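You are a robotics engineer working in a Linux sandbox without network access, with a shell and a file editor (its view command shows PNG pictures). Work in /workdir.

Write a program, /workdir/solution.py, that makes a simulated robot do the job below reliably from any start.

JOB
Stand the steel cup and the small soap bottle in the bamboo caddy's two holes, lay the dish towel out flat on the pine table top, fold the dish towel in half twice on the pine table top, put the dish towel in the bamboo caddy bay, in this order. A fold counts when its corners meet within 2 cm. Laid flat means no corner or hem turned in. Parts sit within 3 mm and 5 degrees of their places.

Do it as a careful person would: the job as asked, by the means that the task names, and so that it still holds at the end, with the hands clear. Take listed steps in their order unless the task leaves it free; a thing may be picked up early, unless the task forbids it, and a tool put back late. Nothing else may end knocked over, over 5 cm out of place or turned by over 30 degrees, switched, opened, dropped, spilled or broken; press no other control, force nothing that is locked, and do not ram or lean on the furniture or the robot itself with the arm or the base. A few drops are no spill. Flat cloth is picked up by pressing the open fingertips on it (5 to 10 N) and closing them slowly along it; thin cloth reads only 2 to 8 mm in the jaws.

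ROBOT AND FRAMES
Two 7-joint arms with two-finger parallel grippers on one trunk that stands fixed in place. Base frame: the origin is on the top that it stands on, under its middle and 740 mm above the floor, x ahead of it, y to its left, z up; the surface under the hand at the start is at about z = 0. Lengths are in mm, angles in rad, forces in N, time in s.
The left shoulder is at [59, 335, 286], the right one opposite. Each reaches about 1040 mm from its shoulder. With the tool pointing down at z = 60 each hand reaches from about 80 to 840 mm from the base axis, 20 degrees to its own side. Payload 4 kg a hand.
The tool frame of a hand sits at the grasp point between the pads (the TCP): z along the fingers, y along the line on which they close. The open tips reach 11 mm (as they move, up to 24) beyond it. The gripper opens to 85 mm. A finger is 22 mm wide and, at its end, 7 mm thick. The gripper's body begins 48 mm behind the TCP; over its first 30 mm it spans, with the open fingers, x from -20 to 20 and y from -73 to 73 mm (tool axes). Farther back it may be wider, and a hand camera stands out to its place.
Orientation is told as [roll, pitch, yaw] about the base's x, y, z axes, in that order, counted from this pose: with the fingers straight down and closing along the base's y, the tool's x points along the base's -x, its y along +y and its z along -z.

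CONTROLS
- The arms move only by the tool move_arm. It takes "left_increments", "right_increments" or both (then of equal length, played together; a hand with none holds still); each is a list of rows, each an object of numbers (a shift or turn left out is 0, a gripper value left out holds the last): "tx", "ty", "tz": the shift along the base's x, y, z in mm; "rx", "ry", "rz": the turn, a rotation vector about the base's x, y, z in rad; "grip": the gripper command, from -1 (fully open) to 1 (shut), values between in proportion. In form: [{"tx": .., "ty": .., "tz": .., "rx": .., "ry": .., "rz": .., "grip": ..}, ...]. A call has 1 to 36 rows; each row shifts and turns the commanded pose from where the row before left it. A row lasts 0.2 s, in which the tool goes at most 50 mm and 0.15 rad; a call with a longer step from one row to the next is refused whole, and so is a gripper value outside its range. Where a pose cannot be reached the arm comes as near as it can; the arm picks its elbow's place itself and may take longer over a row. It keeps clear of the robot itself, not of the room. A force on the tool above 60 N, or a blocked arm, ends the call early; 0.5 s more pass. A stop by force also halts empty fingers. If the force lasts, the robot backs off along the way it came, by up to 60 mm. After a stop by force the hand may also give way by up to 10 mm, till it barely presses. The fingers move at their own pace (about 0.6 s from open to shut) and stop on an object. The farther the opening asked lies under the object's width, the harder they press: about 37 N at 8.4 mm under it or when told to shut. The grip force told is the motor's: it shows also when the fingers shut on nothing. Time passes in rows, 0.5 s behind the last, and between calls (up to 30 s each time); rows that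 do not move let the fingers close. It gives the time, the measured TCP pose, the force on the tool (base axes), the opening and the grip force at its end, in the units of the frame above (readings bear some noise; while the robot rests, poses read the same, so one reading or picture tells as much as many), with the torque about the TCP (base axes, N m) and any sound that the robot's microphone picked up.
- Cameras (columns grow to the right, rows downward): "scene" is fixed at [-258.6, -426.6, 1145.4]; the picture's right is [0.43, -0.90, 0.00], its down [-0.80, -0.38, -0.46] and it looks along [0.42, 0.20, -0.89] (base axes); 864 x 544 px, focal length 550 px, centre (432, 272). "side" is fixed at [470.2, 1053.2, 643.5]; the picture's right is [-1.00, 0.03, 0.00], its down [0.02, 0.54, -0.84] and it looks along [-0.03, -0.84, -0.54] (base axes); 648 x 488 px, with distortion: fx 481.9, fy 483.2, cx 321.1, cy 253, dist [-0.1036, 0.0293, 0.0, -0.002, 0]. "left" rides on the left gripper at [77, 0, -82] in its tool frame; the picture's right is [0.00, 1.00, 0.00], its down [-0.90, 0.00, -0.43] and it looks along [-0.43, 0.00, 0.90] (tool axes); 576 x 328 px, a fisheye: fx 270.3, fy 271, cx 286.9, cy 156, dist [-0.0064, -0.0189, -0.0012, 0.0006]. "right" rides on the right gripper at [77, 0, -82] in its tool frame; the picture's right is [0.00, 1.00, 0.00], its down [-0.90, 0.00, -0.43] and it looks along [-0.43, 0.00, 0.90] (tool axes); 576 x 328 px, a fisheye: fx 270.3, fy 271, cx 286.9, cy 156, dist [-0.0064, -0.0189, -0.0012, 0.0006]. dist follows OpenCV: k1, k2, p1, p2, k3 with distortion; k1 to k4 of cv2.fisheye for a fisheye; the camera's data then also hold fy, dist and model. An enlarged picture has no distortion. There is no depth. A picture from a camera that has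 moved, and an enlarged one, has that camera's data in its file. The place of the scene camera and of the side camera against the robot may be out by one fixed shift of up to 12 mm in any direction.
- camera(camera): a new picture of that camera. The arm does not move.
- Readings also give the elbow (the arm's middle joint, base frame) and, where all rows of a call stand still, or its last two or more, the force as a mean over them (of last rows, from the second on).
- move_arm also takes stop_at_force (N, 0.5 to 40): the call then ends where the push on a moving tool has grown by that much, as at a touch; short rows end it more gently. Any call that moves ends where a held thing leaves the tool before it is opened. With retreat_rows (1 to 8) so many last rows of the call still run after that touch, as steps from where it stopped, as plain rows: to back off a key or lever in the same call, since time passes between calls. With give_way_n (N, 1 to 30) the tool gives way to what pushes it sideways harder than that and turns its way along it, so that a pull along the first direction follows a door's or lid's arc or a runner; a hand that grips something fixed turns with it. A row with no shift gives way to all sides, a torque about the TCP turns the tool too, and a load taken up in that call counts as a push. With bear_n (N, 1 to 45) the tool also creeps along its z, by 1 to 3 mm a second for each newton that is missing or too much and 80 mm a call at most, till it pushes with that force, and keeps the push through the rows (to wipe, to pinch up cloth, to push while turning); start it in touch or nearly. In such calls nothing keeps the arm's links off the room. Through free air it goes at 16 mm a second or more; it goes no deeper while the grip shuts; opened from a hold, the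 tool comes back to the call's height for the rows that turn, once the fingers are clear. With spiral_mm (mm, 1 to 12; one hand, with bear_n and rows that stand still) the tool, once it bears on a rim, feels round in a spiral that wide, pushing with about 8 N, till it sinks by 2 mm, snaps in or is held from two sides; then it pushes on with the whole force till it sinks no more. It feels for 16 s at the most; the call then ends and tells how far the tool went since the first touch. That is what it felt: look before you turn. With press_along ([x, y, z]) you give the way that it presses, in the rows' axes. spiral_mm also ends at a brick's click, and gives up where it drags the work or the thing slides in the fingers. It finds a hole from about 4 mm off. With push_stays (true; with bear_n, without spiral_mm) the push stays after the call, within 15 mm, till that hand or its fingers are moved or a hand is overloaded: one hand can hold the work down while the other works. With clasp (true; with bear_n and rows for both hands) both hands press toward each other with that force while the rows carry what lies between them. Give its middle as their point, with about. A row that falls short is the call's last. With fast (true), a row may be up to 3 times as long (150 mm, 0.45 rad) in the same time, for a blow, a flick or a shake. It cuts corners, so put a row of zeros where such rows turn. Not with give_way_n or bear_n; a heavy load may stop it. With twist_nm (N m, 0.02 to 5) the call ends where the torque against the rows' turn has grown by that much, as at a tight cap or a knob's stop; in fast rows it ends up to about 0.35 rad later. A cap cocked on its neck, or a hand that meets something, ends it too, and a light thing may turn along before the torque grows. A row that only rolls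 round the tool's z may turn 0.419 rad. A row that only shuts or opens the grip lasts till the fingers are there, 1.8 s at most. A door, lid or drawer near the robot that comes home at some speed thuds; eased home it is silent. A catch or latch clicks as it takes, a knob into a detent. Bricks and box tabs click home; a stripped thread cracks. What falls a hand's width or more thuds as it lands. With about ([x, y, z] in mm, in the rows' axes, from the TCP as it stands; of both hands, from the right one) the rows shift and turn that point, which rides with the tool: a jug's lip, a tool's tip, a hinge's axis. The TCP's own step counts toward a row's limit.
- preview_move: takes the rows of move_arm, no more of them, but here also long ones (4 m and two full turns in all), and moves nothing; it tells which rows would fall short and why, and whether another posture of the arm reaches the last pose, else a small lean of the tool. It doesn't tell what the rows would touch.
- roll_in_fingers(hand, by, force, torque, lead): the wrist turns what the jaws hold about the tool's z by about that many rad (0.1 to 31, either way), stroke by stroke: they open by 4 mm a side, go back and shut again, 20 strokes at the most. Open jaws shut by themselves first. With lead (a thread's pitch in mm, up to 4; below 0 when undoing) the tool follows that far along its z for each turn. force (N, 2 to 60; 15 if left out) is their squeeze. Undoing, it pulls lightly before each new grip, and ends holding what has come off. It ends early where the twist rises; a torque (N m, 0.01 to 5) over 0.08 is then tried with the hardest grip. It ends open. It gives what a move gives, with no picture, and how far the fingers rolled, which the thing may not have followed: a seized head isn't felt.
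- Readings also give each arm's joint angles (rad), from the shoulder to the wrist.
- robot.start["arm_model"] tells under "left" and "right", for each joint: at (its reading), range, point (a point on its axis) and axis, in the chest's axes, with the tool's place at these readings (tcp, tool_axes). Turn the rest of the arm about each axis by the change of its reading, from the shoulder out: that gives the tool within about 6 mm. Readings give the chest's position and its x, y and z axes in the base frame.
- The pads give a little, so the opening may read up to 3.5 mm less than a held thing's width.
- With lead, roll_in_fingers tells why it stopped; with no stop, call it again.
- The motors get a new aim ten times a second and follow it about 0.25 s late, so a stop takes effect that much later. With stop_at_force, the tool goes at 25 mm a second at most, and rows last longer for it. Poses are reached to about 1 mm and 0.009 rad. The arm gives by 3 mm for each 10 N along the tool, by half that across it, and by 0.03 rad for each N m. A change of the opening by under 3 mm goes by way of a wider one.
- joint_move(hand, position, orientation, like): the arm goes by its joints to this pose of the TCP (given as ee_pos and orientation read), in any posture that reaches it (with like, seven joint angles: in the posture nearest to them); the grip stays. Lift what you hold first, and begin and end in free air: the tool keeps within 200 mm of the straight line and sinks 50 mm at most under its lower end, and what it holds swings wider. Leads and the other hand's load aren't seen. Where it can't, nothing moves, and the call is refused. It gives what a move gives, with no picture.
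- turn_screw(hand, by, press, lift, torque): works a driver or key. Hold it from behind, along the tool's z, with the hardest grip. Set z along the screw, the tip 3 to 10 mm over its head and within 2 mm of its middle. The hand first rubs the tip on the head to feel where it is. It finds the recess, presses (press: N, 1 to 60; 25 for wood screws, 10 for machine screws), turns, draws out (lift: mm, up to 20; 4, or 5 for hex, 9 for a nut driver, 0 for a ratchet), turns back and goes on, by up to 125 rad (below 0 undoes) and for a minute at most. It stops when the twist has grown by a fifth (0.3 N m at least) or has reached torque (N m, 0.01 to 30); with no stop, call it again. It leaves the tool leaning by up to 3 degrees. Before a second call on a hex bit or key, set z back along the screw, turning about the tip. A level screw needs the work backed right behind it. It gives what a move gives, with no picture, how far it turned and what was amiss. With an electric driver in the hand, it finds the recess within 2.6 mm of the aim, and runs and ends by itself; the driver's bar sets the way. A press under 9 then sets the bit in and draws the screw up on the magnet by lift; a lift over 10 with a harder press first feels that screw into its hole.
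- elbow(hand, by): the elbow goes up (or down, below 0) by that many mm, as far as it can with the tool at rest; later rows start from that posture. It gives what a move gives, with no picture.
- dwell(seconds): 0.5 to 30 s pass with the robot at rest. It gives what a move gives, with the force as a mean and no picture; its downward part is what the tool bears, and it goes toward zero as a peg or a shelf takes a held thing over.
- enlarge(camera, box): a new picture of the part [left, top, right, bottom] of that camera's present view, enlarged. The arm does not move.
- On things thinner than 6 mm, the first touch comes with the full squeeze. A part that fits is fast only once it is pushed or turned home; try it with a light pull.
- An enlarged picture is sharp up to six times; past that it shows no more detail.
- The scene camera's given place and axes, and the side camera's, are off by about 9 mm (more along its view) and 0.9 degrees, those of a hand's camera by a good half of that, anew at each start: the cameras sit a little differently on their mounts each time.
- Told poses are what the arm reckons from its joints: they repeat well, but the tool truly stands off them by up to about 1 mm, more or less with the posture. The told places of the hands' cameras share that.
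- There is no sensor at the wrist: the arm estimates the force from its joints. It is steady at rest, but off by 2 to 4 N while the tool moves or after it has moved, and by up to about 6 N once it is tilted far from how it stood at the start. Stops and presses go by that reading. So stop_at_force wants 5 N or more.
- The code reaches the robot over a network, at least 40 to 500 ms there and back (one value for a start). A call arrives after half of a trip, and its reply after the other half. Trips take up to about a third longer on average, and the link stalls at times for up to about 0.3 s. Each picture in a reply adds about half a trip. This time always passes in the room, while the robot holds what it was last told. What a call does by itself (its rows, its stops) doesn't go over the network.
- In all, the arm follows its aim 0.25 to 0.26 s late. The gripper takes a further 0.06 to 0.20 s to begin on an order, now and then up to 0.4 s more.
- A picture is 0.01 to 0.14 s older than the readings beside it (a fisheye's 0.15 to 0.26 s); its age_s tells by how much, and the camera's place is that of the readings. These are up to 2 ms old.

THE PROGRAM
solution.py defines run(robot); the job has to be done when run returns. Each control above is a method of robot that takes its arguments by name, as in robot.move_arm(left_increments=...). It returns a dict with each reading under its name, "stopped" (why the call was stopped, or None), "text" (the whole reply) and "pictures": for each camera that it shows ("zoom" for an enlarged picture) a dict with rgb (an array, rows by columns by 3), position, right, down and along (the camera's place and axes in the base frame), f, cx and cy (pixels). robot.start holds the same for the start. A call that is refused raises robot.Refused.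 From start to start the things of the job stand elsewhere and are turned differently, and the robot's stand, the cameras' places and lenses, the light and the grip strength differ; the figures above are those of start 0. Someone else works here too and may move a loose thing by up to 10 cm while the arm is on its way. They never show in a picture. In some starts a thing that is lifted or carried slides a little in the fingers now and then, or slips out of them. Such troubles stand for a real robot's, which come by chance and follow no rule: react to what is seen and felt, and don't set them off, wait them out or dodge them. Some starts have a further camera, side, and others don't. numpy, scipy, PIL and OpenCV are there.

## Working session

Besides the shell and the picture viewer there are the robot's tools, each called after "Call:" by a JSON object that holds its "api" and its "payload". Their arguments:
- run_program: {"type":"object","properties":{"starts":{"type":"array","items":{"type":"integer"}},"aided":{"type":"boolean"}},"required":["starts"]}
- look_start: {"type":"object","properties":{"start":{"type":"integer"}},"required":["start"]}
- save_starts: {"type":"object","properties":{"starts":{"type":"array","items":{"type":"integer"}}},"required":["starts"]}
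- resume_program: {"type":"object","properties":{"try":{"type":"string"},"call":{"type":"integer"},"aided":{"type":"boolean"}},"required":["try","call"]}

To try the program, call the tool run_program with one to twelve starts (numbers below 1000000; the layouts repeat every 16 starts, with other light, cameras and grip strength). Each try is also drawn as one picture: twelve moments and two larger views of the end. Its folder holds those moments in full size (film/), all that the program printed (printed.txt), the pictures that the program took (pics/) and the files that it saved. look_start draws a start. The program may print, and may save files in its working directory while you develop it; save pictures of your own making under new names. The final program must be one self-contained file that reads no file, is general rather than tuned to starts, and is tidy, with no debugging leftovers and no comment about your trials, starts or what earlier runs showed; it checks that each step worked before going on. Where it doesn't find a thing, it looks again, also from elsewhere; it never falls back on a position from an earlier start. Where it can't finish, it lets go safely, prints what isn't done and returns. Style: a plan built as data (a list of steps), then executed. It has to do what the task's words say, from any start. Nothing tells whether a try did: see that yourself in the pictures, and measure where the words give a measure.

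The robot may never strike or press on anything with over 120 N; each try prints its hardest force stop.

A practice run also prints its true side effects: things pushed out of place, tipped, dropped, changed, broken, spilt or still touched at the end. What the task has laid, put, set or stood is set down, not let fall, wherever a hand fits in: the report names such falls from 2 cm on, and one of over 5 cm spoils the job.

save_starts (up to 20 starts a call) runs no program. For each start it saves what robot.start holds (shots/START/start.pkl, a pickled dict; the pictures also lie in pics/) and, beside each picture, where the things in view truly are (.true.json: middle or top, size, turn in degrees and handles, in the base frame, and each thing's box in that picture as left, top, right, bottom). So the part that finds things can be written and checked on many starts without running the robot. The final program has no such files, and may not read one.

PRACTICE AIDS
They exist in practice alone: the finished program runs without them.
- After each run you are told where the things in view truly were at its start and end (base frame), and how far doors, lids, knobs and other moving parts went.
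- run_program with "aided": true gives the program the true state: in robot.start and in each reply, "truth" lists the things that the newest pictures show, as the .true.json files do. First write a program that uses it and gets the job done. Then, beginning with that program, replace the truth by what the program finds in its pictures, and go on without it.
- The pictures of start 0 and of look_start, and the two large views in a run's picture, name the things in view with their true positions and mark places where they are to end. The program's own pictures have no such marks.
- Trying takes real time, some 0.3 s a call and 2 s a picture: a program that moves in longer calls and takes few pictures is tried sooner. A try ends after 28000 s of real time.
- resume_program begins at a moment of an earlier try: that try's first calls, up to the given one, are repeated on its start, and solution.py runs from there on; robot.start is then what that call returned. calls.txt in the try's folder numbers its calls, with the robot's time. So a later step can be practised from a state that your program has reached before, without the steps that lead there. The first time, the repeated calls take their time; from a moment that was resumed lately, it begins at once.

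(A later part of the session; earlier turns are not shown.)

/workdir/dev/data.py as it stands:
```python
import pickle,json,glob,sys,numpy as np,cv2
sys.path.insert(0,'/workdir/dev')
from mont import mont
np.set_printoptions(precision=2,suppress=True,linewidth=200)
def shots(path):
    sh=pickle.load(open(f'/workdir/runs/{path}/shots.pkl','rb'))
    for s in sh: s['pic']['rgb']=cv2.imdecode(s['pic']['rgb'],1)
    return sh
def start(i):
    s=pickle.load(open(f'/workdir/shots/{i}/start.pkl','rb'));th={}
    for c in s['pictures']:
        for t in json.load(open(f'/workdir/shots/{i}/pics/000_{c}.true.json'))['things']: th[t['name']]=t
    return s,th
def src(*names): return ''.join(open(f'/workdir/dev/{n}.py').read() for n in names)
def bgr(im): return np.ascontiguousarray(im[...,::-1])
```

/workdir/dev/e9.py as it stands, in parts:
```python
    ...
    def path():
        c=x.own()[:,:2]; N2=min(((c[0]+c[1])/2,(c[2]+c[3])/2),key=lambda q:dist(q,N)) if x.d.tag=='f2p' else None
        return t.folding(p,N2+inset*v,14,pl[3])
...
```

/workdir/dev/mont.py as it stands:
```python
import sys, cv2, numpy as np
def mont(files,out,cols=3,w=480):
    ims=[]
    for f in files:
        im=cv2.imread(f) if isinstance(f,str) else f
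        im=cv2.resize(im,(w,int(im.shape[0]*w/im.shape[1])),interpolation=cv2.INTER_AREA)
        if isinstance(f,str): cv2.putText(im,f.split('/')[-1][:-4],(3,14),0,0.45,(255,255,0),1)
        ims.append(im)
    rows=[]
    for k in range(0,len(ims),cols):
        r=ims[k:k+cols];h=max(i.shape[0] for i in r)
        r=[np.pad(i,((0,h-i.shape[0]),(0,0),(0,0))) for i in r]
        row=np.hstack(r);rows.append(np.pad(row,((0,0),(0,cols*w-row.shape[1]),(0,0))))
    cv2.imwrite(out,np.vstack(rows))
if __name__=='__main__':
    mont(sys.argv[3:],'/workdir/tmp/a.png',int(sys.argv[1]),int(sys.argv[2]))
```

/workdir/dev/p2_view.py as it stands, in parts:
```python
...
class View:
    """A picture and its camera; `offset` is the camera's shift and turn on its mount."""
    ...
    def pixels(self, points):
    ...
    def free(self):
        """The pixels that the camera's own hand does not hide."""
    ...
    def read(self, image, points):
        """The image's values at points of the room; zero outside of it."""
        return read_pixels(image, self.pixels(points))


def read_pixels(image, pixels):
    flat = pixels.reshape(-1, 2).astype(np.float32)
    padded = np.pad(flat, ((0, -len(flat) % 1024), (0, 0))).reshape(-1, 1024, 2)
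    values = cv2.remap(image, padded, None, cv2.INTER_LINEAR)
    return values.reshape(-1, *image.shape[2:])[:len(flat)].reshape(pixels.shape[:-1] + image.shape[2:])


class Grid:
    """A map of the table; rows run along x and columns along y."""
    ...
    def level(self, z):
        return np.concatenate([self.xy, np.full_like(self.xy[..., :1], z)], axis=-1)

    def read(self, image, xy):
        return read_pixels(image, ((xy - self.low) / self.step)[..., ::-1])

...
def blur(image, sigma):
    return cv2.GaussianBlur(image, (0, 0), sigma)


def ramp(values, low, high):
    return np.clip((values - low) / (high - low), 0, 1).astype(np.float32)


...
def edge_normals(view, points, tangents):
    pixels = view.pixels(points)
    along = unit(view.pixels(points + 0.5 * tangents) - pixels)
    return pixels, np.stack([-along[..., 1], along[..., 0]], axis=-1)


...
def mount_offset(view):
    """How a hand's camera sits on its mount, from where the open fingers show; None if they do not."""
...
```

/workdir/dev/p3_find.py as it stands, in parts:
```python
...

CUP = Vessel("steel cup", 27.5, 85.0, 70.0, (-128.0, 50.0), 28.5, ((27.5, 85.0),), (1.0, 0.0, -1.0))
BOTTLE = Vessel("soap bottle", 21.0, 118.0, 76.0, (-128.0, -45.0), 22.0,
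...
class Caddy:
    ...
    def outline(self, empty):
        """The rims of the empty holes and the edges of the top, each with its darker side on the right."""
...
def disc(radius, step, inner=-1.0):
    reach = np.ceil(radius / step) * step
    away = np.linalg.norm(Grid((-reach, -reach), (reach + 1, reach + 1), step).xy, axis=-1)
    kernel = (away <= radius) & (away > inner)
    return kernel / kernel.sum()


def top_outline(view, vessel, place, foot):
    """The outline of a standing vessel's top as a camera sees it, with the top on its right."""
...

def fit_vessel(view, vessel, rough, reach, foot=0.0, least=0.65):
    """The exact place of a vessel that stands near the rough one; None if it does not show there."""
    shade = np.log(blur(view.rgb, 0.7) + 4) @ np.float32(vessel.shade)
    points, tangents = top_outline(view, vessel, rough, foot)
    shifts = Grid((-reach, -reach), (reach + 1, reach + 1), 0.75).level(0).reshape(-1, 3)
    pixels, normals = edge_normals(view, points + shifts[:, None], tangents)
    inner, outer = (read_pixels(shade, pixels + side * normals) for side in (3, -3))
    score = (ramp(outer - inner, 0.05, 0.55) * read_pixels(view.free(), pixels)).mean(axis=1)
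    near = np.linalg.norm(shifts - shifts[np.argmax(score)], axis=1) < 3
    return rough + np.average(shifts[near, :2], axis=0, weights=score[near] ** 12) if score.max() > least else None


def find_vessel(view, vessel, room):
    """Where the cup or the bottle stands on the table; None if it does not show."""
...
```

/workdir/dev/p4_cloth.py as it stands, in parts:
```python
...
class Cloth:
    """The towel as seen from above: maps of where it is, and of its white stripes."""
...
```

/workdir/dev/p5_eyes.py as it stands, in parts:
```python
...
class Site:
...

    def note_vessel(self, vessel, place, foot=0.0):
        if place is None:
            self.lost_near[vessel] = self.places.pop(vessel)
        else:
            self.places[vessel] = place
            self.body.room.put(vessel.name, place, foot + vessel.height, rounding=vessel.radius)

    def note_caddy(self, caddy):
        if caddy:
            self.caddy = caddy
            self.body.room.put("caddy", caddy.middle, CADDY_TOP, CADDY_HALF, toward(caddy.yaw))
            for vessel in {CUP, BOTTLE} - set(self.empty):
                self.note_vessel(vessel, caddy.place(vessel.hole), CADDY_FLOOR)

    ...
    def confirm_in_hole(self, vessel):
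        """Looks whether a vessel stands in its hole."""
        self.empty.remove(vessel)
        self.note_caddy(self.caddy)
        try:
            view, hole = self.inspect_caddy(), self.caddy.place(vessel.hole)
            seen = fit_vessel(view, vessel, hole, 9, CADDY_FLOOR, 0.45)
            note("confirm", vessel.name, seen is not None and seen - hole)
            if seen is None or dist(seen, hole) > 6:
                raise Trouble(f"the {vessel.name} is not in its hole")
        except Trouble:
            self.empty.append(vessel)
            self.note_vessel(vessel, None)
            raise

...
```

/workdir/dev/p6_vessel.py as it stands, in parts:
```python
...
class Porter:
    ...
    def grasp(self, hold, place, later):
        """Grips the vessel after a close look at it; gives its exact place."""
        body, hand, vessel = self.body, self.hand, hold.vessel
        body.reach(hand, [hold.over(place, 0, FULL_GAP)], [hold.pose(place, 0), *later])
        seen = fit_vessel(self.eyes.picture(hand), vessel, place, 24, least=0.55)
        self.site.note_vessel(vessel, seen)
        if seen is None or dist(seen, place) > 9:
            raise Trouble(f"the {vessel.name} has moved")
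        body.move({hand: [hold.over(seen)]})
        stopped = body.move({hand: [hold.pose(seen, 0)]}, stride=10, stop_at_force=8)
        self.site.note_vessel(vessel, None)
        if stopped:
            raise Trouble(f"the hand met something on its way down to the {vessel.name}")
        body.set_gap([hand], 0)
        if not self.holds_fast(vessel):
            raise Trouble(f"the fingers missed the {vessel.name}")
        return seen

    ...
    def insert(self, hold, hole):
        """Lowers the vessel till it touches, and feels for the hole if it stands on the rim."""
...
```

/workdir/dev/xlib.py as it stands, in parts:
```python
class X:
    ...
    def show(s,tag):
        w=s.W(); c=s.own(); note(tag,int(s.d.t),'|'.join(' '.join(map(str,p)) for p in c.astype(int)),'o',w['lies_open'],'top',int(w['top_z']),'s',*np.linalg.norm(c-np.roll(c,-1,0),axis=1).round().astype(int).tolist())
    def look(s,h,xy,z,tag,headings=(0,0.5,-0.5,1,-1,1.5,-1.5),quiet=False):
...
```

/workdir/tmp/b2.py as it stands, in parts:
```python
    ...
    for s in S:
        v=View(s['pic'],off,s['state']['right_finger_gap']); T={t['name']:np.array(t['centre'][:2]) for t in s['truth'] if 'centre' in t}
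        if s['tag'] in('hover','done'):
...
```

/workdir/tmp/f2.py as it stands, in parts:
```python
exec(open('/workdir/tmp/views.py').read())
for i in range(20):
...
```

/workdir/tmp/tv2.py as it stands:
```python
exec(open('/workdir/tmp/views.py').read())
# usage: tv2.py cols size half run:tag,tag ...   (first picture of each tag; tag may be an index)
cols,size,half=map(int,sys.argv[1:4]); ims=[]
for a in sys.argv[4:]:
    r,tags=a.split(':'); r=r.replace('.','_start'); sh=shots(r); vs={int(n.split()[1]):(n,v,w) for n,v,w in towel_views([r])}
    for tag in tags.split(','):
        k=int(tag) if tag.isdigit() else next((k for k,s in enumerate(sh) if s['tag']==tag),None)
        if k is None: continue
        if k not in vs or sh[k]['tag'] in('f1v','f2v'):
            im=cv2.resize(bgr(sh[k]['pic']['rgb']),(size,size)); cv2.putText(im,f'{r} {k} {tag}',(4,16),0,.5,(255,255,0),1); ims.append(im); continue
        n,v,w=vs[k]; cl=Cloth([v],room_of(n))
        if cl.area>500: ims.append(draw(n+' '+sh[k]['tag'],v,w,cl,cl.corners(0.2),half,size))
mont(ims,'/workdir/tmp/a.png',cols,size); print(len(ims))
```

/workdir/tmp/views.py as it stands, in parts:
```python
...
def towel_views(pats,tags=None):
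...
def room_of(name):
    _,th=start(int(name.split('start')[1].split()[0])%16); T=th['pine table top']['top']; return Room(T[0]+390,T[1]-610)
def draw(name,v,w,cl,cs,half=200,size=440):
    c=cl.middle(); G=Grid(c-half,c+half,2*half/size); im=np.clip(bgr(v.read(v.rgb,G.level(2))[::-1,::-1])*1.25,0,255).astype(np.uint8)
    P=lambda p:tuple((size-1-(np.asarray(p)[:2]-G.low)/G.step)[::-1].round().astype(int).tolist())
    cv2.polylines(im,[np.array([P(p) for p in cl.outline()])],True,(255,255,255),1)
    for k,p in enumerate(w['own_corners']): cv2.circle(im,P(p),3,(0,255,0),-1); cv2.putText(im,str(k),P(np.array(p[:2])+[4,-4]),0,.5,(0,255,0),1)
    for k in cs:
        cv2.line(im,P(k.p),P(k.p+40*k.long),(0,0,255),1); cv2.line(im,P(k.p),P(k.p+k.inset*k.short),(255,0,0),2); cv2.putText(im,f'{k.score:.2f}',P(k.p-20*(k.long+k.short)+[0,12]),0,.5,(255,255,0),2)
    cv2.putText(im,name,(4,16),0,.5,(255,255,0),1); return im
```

```bash
cd /workdir; for i in 26 20; do echo == $i; cut -c1-250 runs/013_start$i/notes.txt; done; grep -h 'confirm\|room' runs/013*/notes.txt | cut -c1-70 | tr '\n' ';'; python3 - <<'E'
import sys; sys.path.insert(0,'/workdir/dev')
from data import *
ims=[]
for r in (26,20):
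    sh=shots(f'013_start{r}')
    for k,s in enumerate(sh): print(r,k,s['tag'],s['kind'],s['t'],[(t['centre'],t['tilt']) for t in s['truth'] if 'bottle' in t['name']],end=' | ')
for r,ks in ((26,(9,10,11,12)),(20,(6,7,8,9))):
    sh=shots(f'013_start{r}')
    for k in ks: ims.append(cv2.resize(bgr(sh[k]['pic']['rgb']),(420,420)))
mont(ims,'tmp/a.png',4,420)
E
```

```text
== 26
survey 32 ([411.0, -551.0, 43.0], 0) ([249.0, -564.0, 59.0], 0) tcp [ 381.2 -266.   173. ] 85.1 {'soap bottle': array([ 247., -563.]), 'steel cup': array([ 412., -552.])} [ 406.3 -347. ]
room 0.0 -4.0
confirm steel cup [ 0.15935362 -1.3712425 ]
ok 57 ([279.0, -296.0, 49.0], 0) ([249.0, -564.0, 59.0], 0) tcp [ 341.3 -238.3  173.2] 85.1 {'soap bottle': array([ 247., -563.]), 'steel cup': array([ 278., -296.])} [ 406.5 -345.7]
fail 75 ([279.0, -296.0, 49.0], 0) ([261.0, -559.0, 20.0], 91) tcp [ 270.1 -497.   162.2] 85.1 {'steel cup': array([ 278., -296.])} [ 406.5 -345.7]
trouble stopped in row 4 (right hand): the held thing left the tool; the commanded pose is now the measured one
fail 126 ([279.0, -296.0, 49.0], 0) ([261.0, -559.0, 20.0], 91) tcp [ 461.5 -421.   253.6] 85.1 {'steel cup': array([ 278., -296.])} [ 406.5 -345.7]
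trouble not found: soap bottle
fail 153 ([279.0, -296.0, 49.0], 0) ([261.0, -559.0, 20.0], 91) tcp [ 271.8 -592.3  161.5] 85.1 {'steel cup': array([ 278., -296.])} [ 406.3 -346.7]
trouble the soap bottle has moved
fail 210 ([279.0, -296.0, 49.0], 0) ([261.0, -559.0, 20.0], 91) tcp [ 461.8 -420.8  252.8] 85.1 {'steel cup': array([ 278., -296.])} [ 406.3 -346.7]
trouble not found: soap bottle
== 20
survey 32 ([207.0, -421.0, 43.0], 0) ([376.0, -436.0, 59.0], 0) tcp [ 289.  -139.5  173.5] 85.3 {'steel cup': array([ 204., -421.]), 'soap bottle': array([ 376., -440.])} [ 355.9 -246.9]
room -2.0 -4.0
confirm steel cup False
fail 94 ([234.0, -197.0, 49.0], 0) ([376.0, -436.0, 59.0], 0) tcp [ 420.5 -246.6  167.8] 85.3 {'soap bottle': array([ 376., -440.])} [ 355.8 -246.8]
trouble the steel cup is not in its hole
fail 134 ([234.0, -197.0, 49.0], 0) ([376.0, -436.0, 59.0], 0) tcp [ 234.2 -201.   129.1] 85.3 {'soap bottle': array([ 376., -440.])} [ 358.1 -250.1]
trouble the steel cup has moved
fail 144 ([234.0, -197.0, 49.0], 0) ([376.0, -436.0, 59.0], 0) tcp [ 233.1 -202.4  128.7] 85.3 {'soap bottle': array([ 376., -440.])} [ 358.2 -250.2]
trouble the steel cup has moved
fail 154 ([234.0, -197.0, 49.0], 0) ([376.0, -436.0, 59.0], 0) tcp [ 233.7 -202.1  128.8] 85.3 {'soap bottle': array([ 376., -440.])} [ 358.2 -250.1]
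trouble the steel cup has moved
confirm soap bottle [ 0.48571859 -2.20745219]
ok 190 ([234.0, -197.0, 49.0], 0) ([231.0, -292.0, 65.0], 0) tcp [ 293.4 -139.8  172.6] 85.3 {'soap bottle': array([ 229., -293.])} [ 358.2 -250.1]
room 0.0 -4.0;confirm steel cup [1.12732445 0.29448637];confirm soap bottle [-1.08221013  0.06888244];room -2.0 -4.0;confirm steel cup False;confirm soap bottle [ 0.48571859 -2.20745219];room 4.0 0.0;confirm steel cup [ 0.75128467 -1.87287312];confirm soap bottle [-0.04152086 -0.07504644];room 4.0 0.0;confirm steel cup [-0.67075208  0.65603334];confirm soap bottle [-0.75058969 -0.63049954];room 0.0 -4.0;confirm steel cup [-0.67182372 -2.31172839];confirm soap bottle [-0.5901843   0.73877432];room 2.0 -6.0;confirm steel cup [0.00126011 0.07474769];confirm soap bottle [-0.41470436  1.27232162];room 0.0 -4.0;confirm steel cup [ 0.15935362 -1.3712425 ];room 2.0 -2.0;confirm steel cup [1.25949108 0.13424766];confirm soap bottle [-0.25019939  0.44878685];room 2.0 -4.0;confirm steel cup False;confirm soap bottle [-0.64495117 -0.06832883];room 0.0 0.0;confirm steel cup [-0.59665799  0.34682737];confirm soap bottle [1.01042794 0.59032983];room 6.0 -2.0;confirm steel cup [-0.80902636  0.65595675];confirm soap bottle [-0.44649735  0.64357083];room 2.0 -6.0;confirm steel cup [ 0.73019421 -0.96204027];confirm soap bottle [-0.59754921 -0.33136077];26 0 survey enlarge 0 [([249.0, -564.0, 59.0], 0)] | 26 1 survey enlarge 0 [([249.0, -564.0, 59.0], 0)] | 26 2 survey camera 0 [([249.0, -564.0, 59.0], 0)] | 26 3 survey enlarge 18.1 [([249.0, -564.0, 59.0], 0)] | 26 4 survey enlarge 22.6 [([249.0, -564.0, 59.0], 0)] | 26 5 survey enlarge 27.9 [([249.0, -564.0, 59.0], 0)] | 26 6 survey enlarge 31.7 [([249.0, -564.0, 59.0], 0)] | 26 7 steel cup enlarge 37.9 [([249.0, -564.0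, 59.0], 0)] | 26 8 steel cup enlarge 57.0 [([249.0, -564.0, 59.0], 0)] | 26 9 soap bottle enlarge 61.0 [([249.0, -564.0, 59.0], 0)] | 26 10 soap bottle camera 75.2 [([261.0, -559.0, 20.0], 91)] | 26 11 soap bottle enlarge 77.0 [([261.0, -559.0, 20.0], 91)] | 26 12 soap bottle enlarge 79.4 [([261.0, -559.0, 20.0], 91)] | 26 13 soap bottle enlarge 83.1 [([261.0, -559.0, 20.0], 91)] | 26 14 soap bottle enlarge 87.9 [([261.0, -559.0, 20.0], 91)] | 26 15 soap bottle enlarge 91.0 [([261.0, -559.0, 20.0], 91)] | 26 16 soap bottle enlarge 94.0 [([261.0, -559.0, 20.0], 91)] | 26 17 soap bottle enlarge 107.5 [([261.0, -559.0, 20.0], 91)] | 26 18 soap bottle enlarge 125.9 [([261.0, -559.0, 20.0], 91)] | 26 19 soap bottle camera 125.9 [([261.0, -559.0, 20.0], 91)] | 26 20 soap bottle enlarge 128.3 [([261.0, -559.0, 20.0], 91)] | 26 21 soap bottle enlarge 134.7 [([261.0, -559.0, 20.0], 91)] | 26 22 soap bottle enlarge 151.0 [([261.0, -559.0, 20.0], 91)] | 26 23 soap bottle camera 152.9 [([261.0, -559.0, 20.0], 91)] | 26 24 soap bottle enlarge 167.7 [([261.0, -559.0, 20.0], 91)] | 26 25 soap bottle enlarge 170.2 [([261.0, -559.0, 20.0], 91)] | 26 26 soap bottle enlarge 176.0 [([261.0, -559.0, 20.0], 91)] | 26 27 soap bottle enlarge 180.7 [([261.0, -559.0, 20.0], 91)] | 26 28 soap bottle enlarge 183.9 [([261.0, -559.0, 20.0], 91)] | 26 29 soap bottle enlarge 187.0 [([261.0, -559.0, 20.0], 91)] | 26 30 soap bottle enlarge 196.8 [([261.0, -559.0, 20.0], 91)] | 26 31 soap bottle enlarge 210.4 [([261.0, -559.0, 20.0], 91)] | 26 32 soap bottle camera 210.4 [([261.0, -559.0, 20.0], 91)] | 20 0 survey enlarge 0 [([376.0, -436.0, 59.0], 0)] | 20 1 survey enlarge 0 [([376.0, -436.0, 59.0], 0)] | 20 2 survey camera 0 [([376.0, -436.0, 59.0], 0)] | 20 3 survey enlarge 18.3 [([376.0, -436.0, 59.0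], 0)] | 20 4 survey enlarge 23.0 [([376.0, -436.0, 59.0], 0)] | 20 5 survey enlarge 28.4 [([376.0, -436.0, 59.0], 0)] | 20 6 survey enlarge 31.7 [([376.0, -436.0, 59.0], 0)] | 20 7 steel cup enlarge 53.2 [([376.0, -436.0, 59.0], 0)] | 20 8 steel cup enlarge 93.6 [([376.0, -436.0, 59.0], 0)] | 20 9 steel cup camera 93.6 [([376.0, -436.0, 59.0], 0)] | 20 10 steel cup enlarge 96.1 [([376.0, -436.0, 59.0], 0)] | 20 11 steel cup enlarge 114.8 [([376.0, -436.0, 59.0], 0)] | 20 12 steel cup enlarge 118.7 [([376.0, -436.0, 59.0], 0)] | 20 13 steel cup enlarge 123.5 [([376.0, -436.0, 59.0], 0)] | 20 14 steel cup enlarge 126.6 [([376.0, -436.0, 59.0], 0)] | 20 15 steel cup enlarge 128.6 [([376.0, -436.0, 59.0], 0)] | 20 16 steel cup enlarge 131.9 [([376.0, -436.0, 59.0], 0)] | 20 17 steel cup camera 134.1 [([376.0, -436.0, 59.0], 0)] | 20 18 steel cup enlarge 136.4 [([376.0, -436.0, 59.0], 0)] | 20 19 steel cup enlarge 138.5 [([376.0, -436.0, 59.0], 0)] | 20 20 steel cup enlarge 141.8 [([376.0, -436.0, 59.0], 0)] | 20 21 steel cup camera 143.9 [([376.0, -436.0, 59.0], 0)] | 20 22 steel cup enlarge 146.4 [([376.0, -436.0, 59.0], 0)] | 20 23 steel cup enlarge 148.5 [([376.0, -436.0, 59.0], 0)] | 20 24 steel cup enlarge 151.6 [([376.0, -436.0, 59.0], 0)] | 20 25 steel cup camera 153.8 [([376.0, -436.0, 59.0], 0)] | 20 26 soap bottle enlarge 165.3 [([376.0, -436.0, 59.0], 0)] | 20 27 soap bottle enlarge 190.5 [([231.0, -292.0, 65.0], 0)] | 
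```

View /workdir/tmp/a.png

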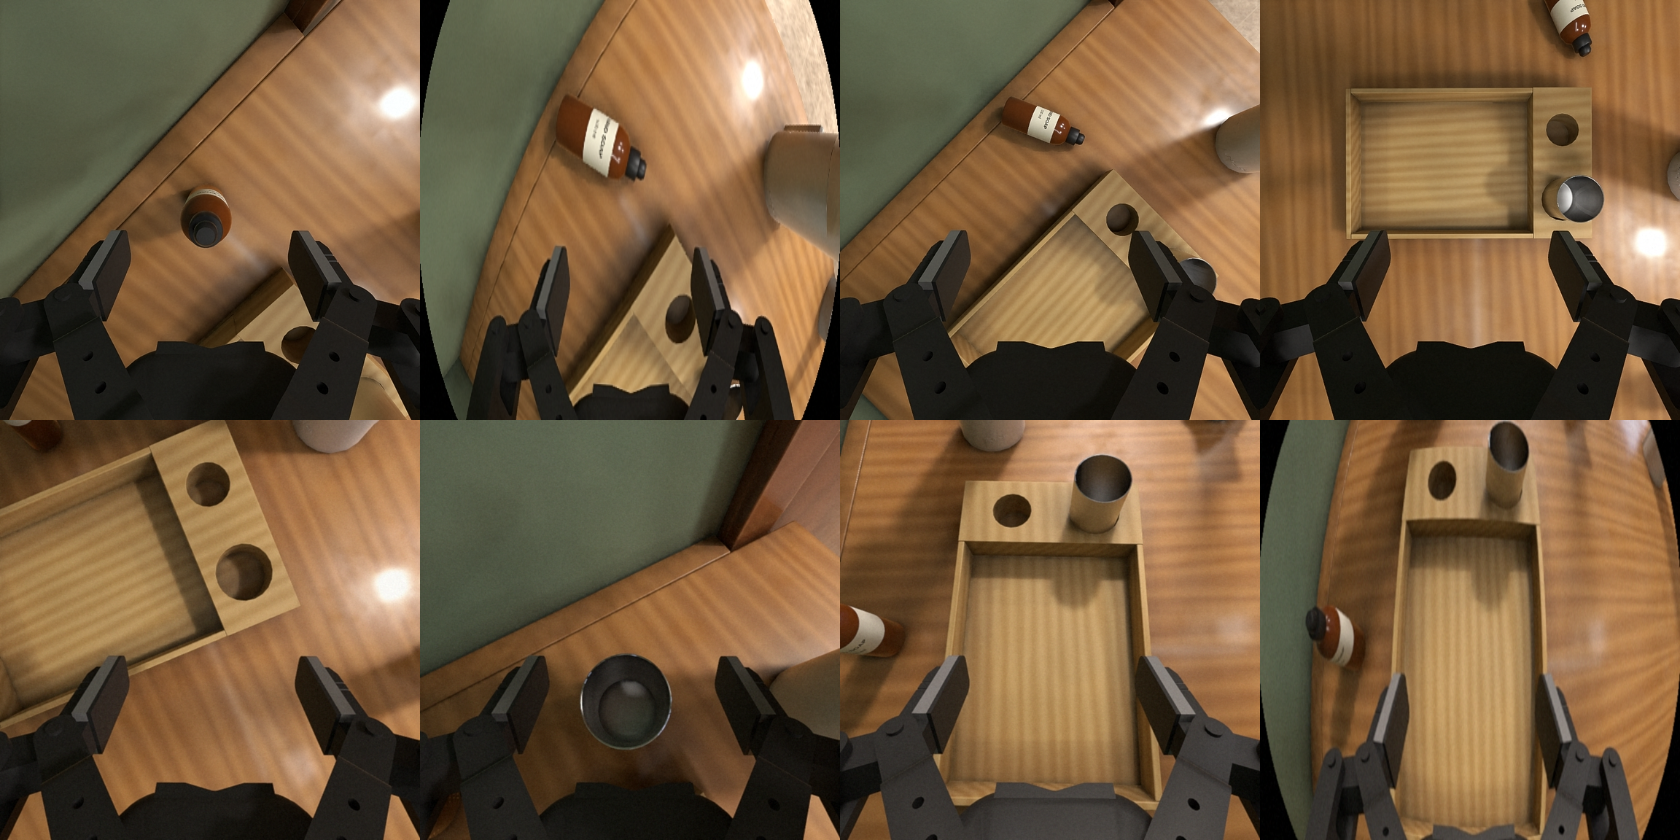

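```bash
cd /workdir; cat > tmp/b4.py <<'E'
exec(open('/workdir/tmp/views.py').read())
D=[]
for r in sorted(glob.glob('runs/01[23]_*')):
    S=[s for s in shots(r[5:]) if s['cam']=='right' and s['kind']=='enlarge']; offs=[o for o in (mount_offset(View(s['pic'],gap=85.2)) for s in S[:3]) if o is not None]; off=np.median(offs,0)
    for k,s in enumerate(S):
        if s['state']['right_finger_gap']<80 or s['tag']=='down': continue
        v=View(s['pic'],off,85); T=[t for t in s['truth'] if 'cup' in t['name']]
        if not T: continue
        c=np.array(T[0]['centre'][:2]); foot=T[0]['centre'][2]-43; pts,tan=top_outline(v,CUP,c,foot)
        if read_pixels(v.free(),v.pixels(pts)).mean()<0.97: continue
        shifts=Grid((-14,-14),(15,15),1.).level(0).reshape(-1,3); px,n=edge_normals(v,pts+shifts[:,None],tan); L=np.log(blur(v.rgb,.7)+4)
        D.append((r[5:],k,np.linalg.norm(shifts,axis=1),{d:read_pixels(L,px+d*n).astype(np.float16) for d in (-4,-3,0,3,4,6)}))
print(len(D))
def ev(f):
    T=[];F=[];E=[]
    for r,k,rad,I in D:
        s=f({d:x.astype(np.float32) for d,x in I.items()}).mean(1); T.append(s[rad<7].max()); F.append(s[rad>10].max())
    T=np.array(T);F=np.array(F); return np.sort(T)[:6].round(2),np.sort(F)[-3:].round(2)
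for w in ((1,0,-1),(1.3,0,-1),(1.6,0,-1),(1,0,-.5),(1,0,0),(2,0,-1.6)):
  for a,b in((3,-3),(4,-3),(6,-4)):
    print(w,a,b,*ev(lambda I:ramp((I[b]-I[a])@np.float32(w),.05,.55)))
for hi in (.3,.4): print('rim',hi,*ev(lambda I:ramp(np.maximum((I[-3]-I[4])@np.float32((1.3,0,-1)),(I[-3]-I[0])@np.float32((1,0,-1))),.05,hi)))
E
python3 tmp/b4.py
```

```text
107
(1, 0, -1) 3 -3 [0.34 0.36 0.37 0.4  0.53 0.55] [0.42 0.5  0.54]
(1, 0, -1) 4 -3 [0.36 0.36 0.37 0.39 0.52 0.53] [0.49 0.6  0.64]
(1, 0, -1) 6 -4 [0.37 0.38 0.38 0.38 0.5  0.51] [0.8  0.82 0.84]
(1.3, 0, -1) 3 -3 [0.61 0.65 0.72 0.77 0.78 0.8 ] [0.48 0.55 0.64]
(1.3, 0, -1) 4 -3 [0.61 0.67 0.7  0.73 0.74 0.78] [0.57 0.64 0.73]
(1.3, 0, -1) 6 -4 [0.64 0.69 0.7  0.71 0.72 0.77] [0.9  0.9  0.93]
(1.6, 0, -1) 3 -3 [0.84 0.85 0.87 0.89 0.91 0.91] [0.53 0.6  0.71]
(1.6, 0, -1) 4 -3 [0.8  0.84 0.87 0.88 0.9  0.91] [0.61 0.68 0.8 ]
(1.6, 0, -1) 6 -4 [0.79 0.83 0.84 0.87 0.88 0.91] [0.91 0.95 0.97]
(1, 0, -0.5) 3 -3 [0.69 0.7  0.7  0.71 0.74 0.76] [0.41 0.45 0.52]
(1, 0, -0.5) 4 -3 [0.7  0.74 0.79 0.79 0.8  0.8 ] [0.48 0.48 0.58]
(1, 0, -0.5) 6 -4 [0.68 0.72 0.75 0.79 0.82 0.83] [0.74 0.77 0.79]
(1, 0, 0) 3 -3 [0.51 0.55 0.62 0.65 0.65 0.66] [0.5 0.5 0.5]
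(1, 0, 0) 4 -3 [0.64 0.64 0.66 0.73 0.74 0.74] [0.53 0.55 0.62]
(1, 0, 0) 6 -4 [0.59 0.72 0.74 0.75 0.75 0.75] [0.64 0.72 0.83]
(2, 0, -1.6) 3 -3 [0.63 0.67 0.82 0.84 0.86 0.86] [0.6  0.65 0.77]
(2, 0, -1.6) 4 -3 [0.63 0.68 0.78 0.79 0.84 0.85] [0.68 0.74 0.84]
(2, 0, -1.6) 6 -4 [0.66 0.71 0.72 0.74 0.75 0.78] [0.94 0.99 1.  ]
rim 0.3 [0.67 0.71 0.84 0.88 0.88 0.89] [0.71 0.78 0.88]
rim 0.4 [0.64 0.69 0.79 0.82 0.84 0.84] [0.65 0.72 0.82]
```

```bash
cd /workdir; python3 - <<'E'
p='dev/p3_find.py'; s=open(p).read()
s=s.replace("(1.0, 0.0, -1.0))","(1.5, 0.0, -0.9))").replace(", foot=0.0, least=0.65):",", foot=0.0):").replace("score.max() > least else None\n\n\ndef find_vessel","score.max() > 0.65 else None\n\n\ndef find_vessel")
open(p,'w').write(s)
p='dev/p5_eyes.py'; s=open(p).read(); s=s.replace("CADDY_FLOOR, 0.45)","CADDY_FLOOR)"); open(p,'w').write(s)
p='dev/p6_vessel.py'; s=open(p).read(); s=s.replace(", 24, least=0.55)",", 24)"); open(p,'w').write(s)
E
grep -H '^s[0-9]\|^f[12] ' runs/010_*/notes.txt | sed 's/runs.010_start//; s/.notes.txt//' | cut -c1-120; python3 tmp/tv2.py 4 420 290 010.0:s0,s1,s2,f1 010.8:s1,s2,s3,s4 010.13:s0,s1,s2,s3
```

```text
11grep: runs/010_*/notes.txt: No such file or directory
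```

View /workdir/tmp/a.png

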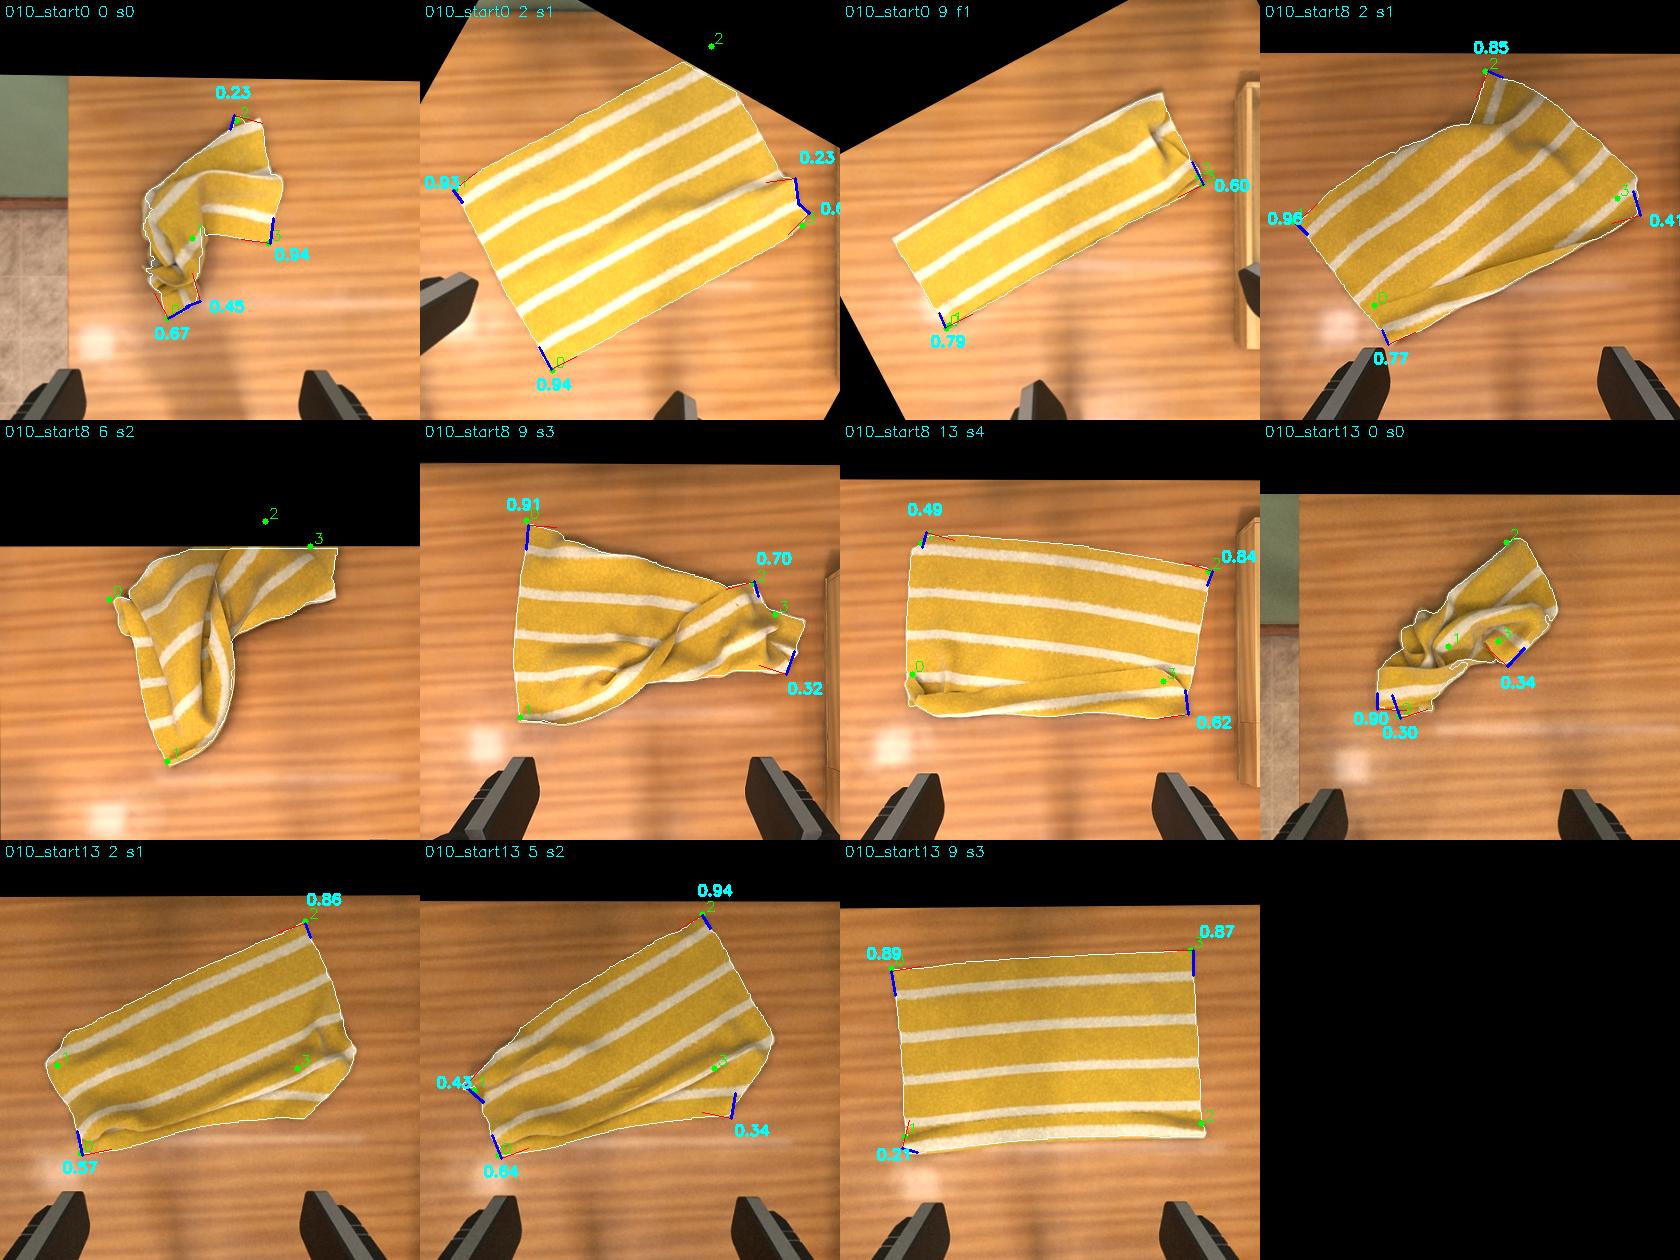

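```bash
cd /workdir; cat > tmp/ears.py <<'E'
exec(open('/workdir/tmp/views.py').read())
ims=[]; seen=set()
for n,v,w in towel_views(['00[5-9]_*','01[01]_*']):
    if w['lies_open']<0.7: continue
    c=np.array(w['own_corners']); cl=None
    for k in range(4):
        key=(n.split()[0],k,tuple((c[k,:2]/12).round()))
        if key in seen or read_pixels(cv2.erode(v.free(),np.ones((41,41)),borderValue=0),v.pixels(c[k])[None])[0]<.99: continue
        cl=cl or Cloth([v],room_of(n))
        if cl.area<500: continue
        seen.add(key); d=np.linalg.norm(cl.outline()-c[k,:2],axis=1).min(); crowd=cl.grid.read(cv2.filter2D(cl.cover,-1,disc(12,1.5)),c[k:k+1,:2])[0]
        if crowd>0.6 and d<25:
            G=Grid(c[k,:2]-45,c[k,:2]+45,.5); im=np.clip(bgr(v.read(v.rgb,G.level(2))[::-1,::-1])*1.25,0,255).astype(np.uint8); cv2.circle(im,(90,90),2,(0,255,0),-1)
            cv2.putText(im,n.replace('_start','.')+f' c{k} z{c[k,2]:.0f}',(2,12),0,.42,(255,255,0),1); ims.append(im)
print(len(seen),len(ims)); mont(ims[:63],'tmp/a.png',9,180)
E
python3 tmp/ears.py
```

```text
287 47
```

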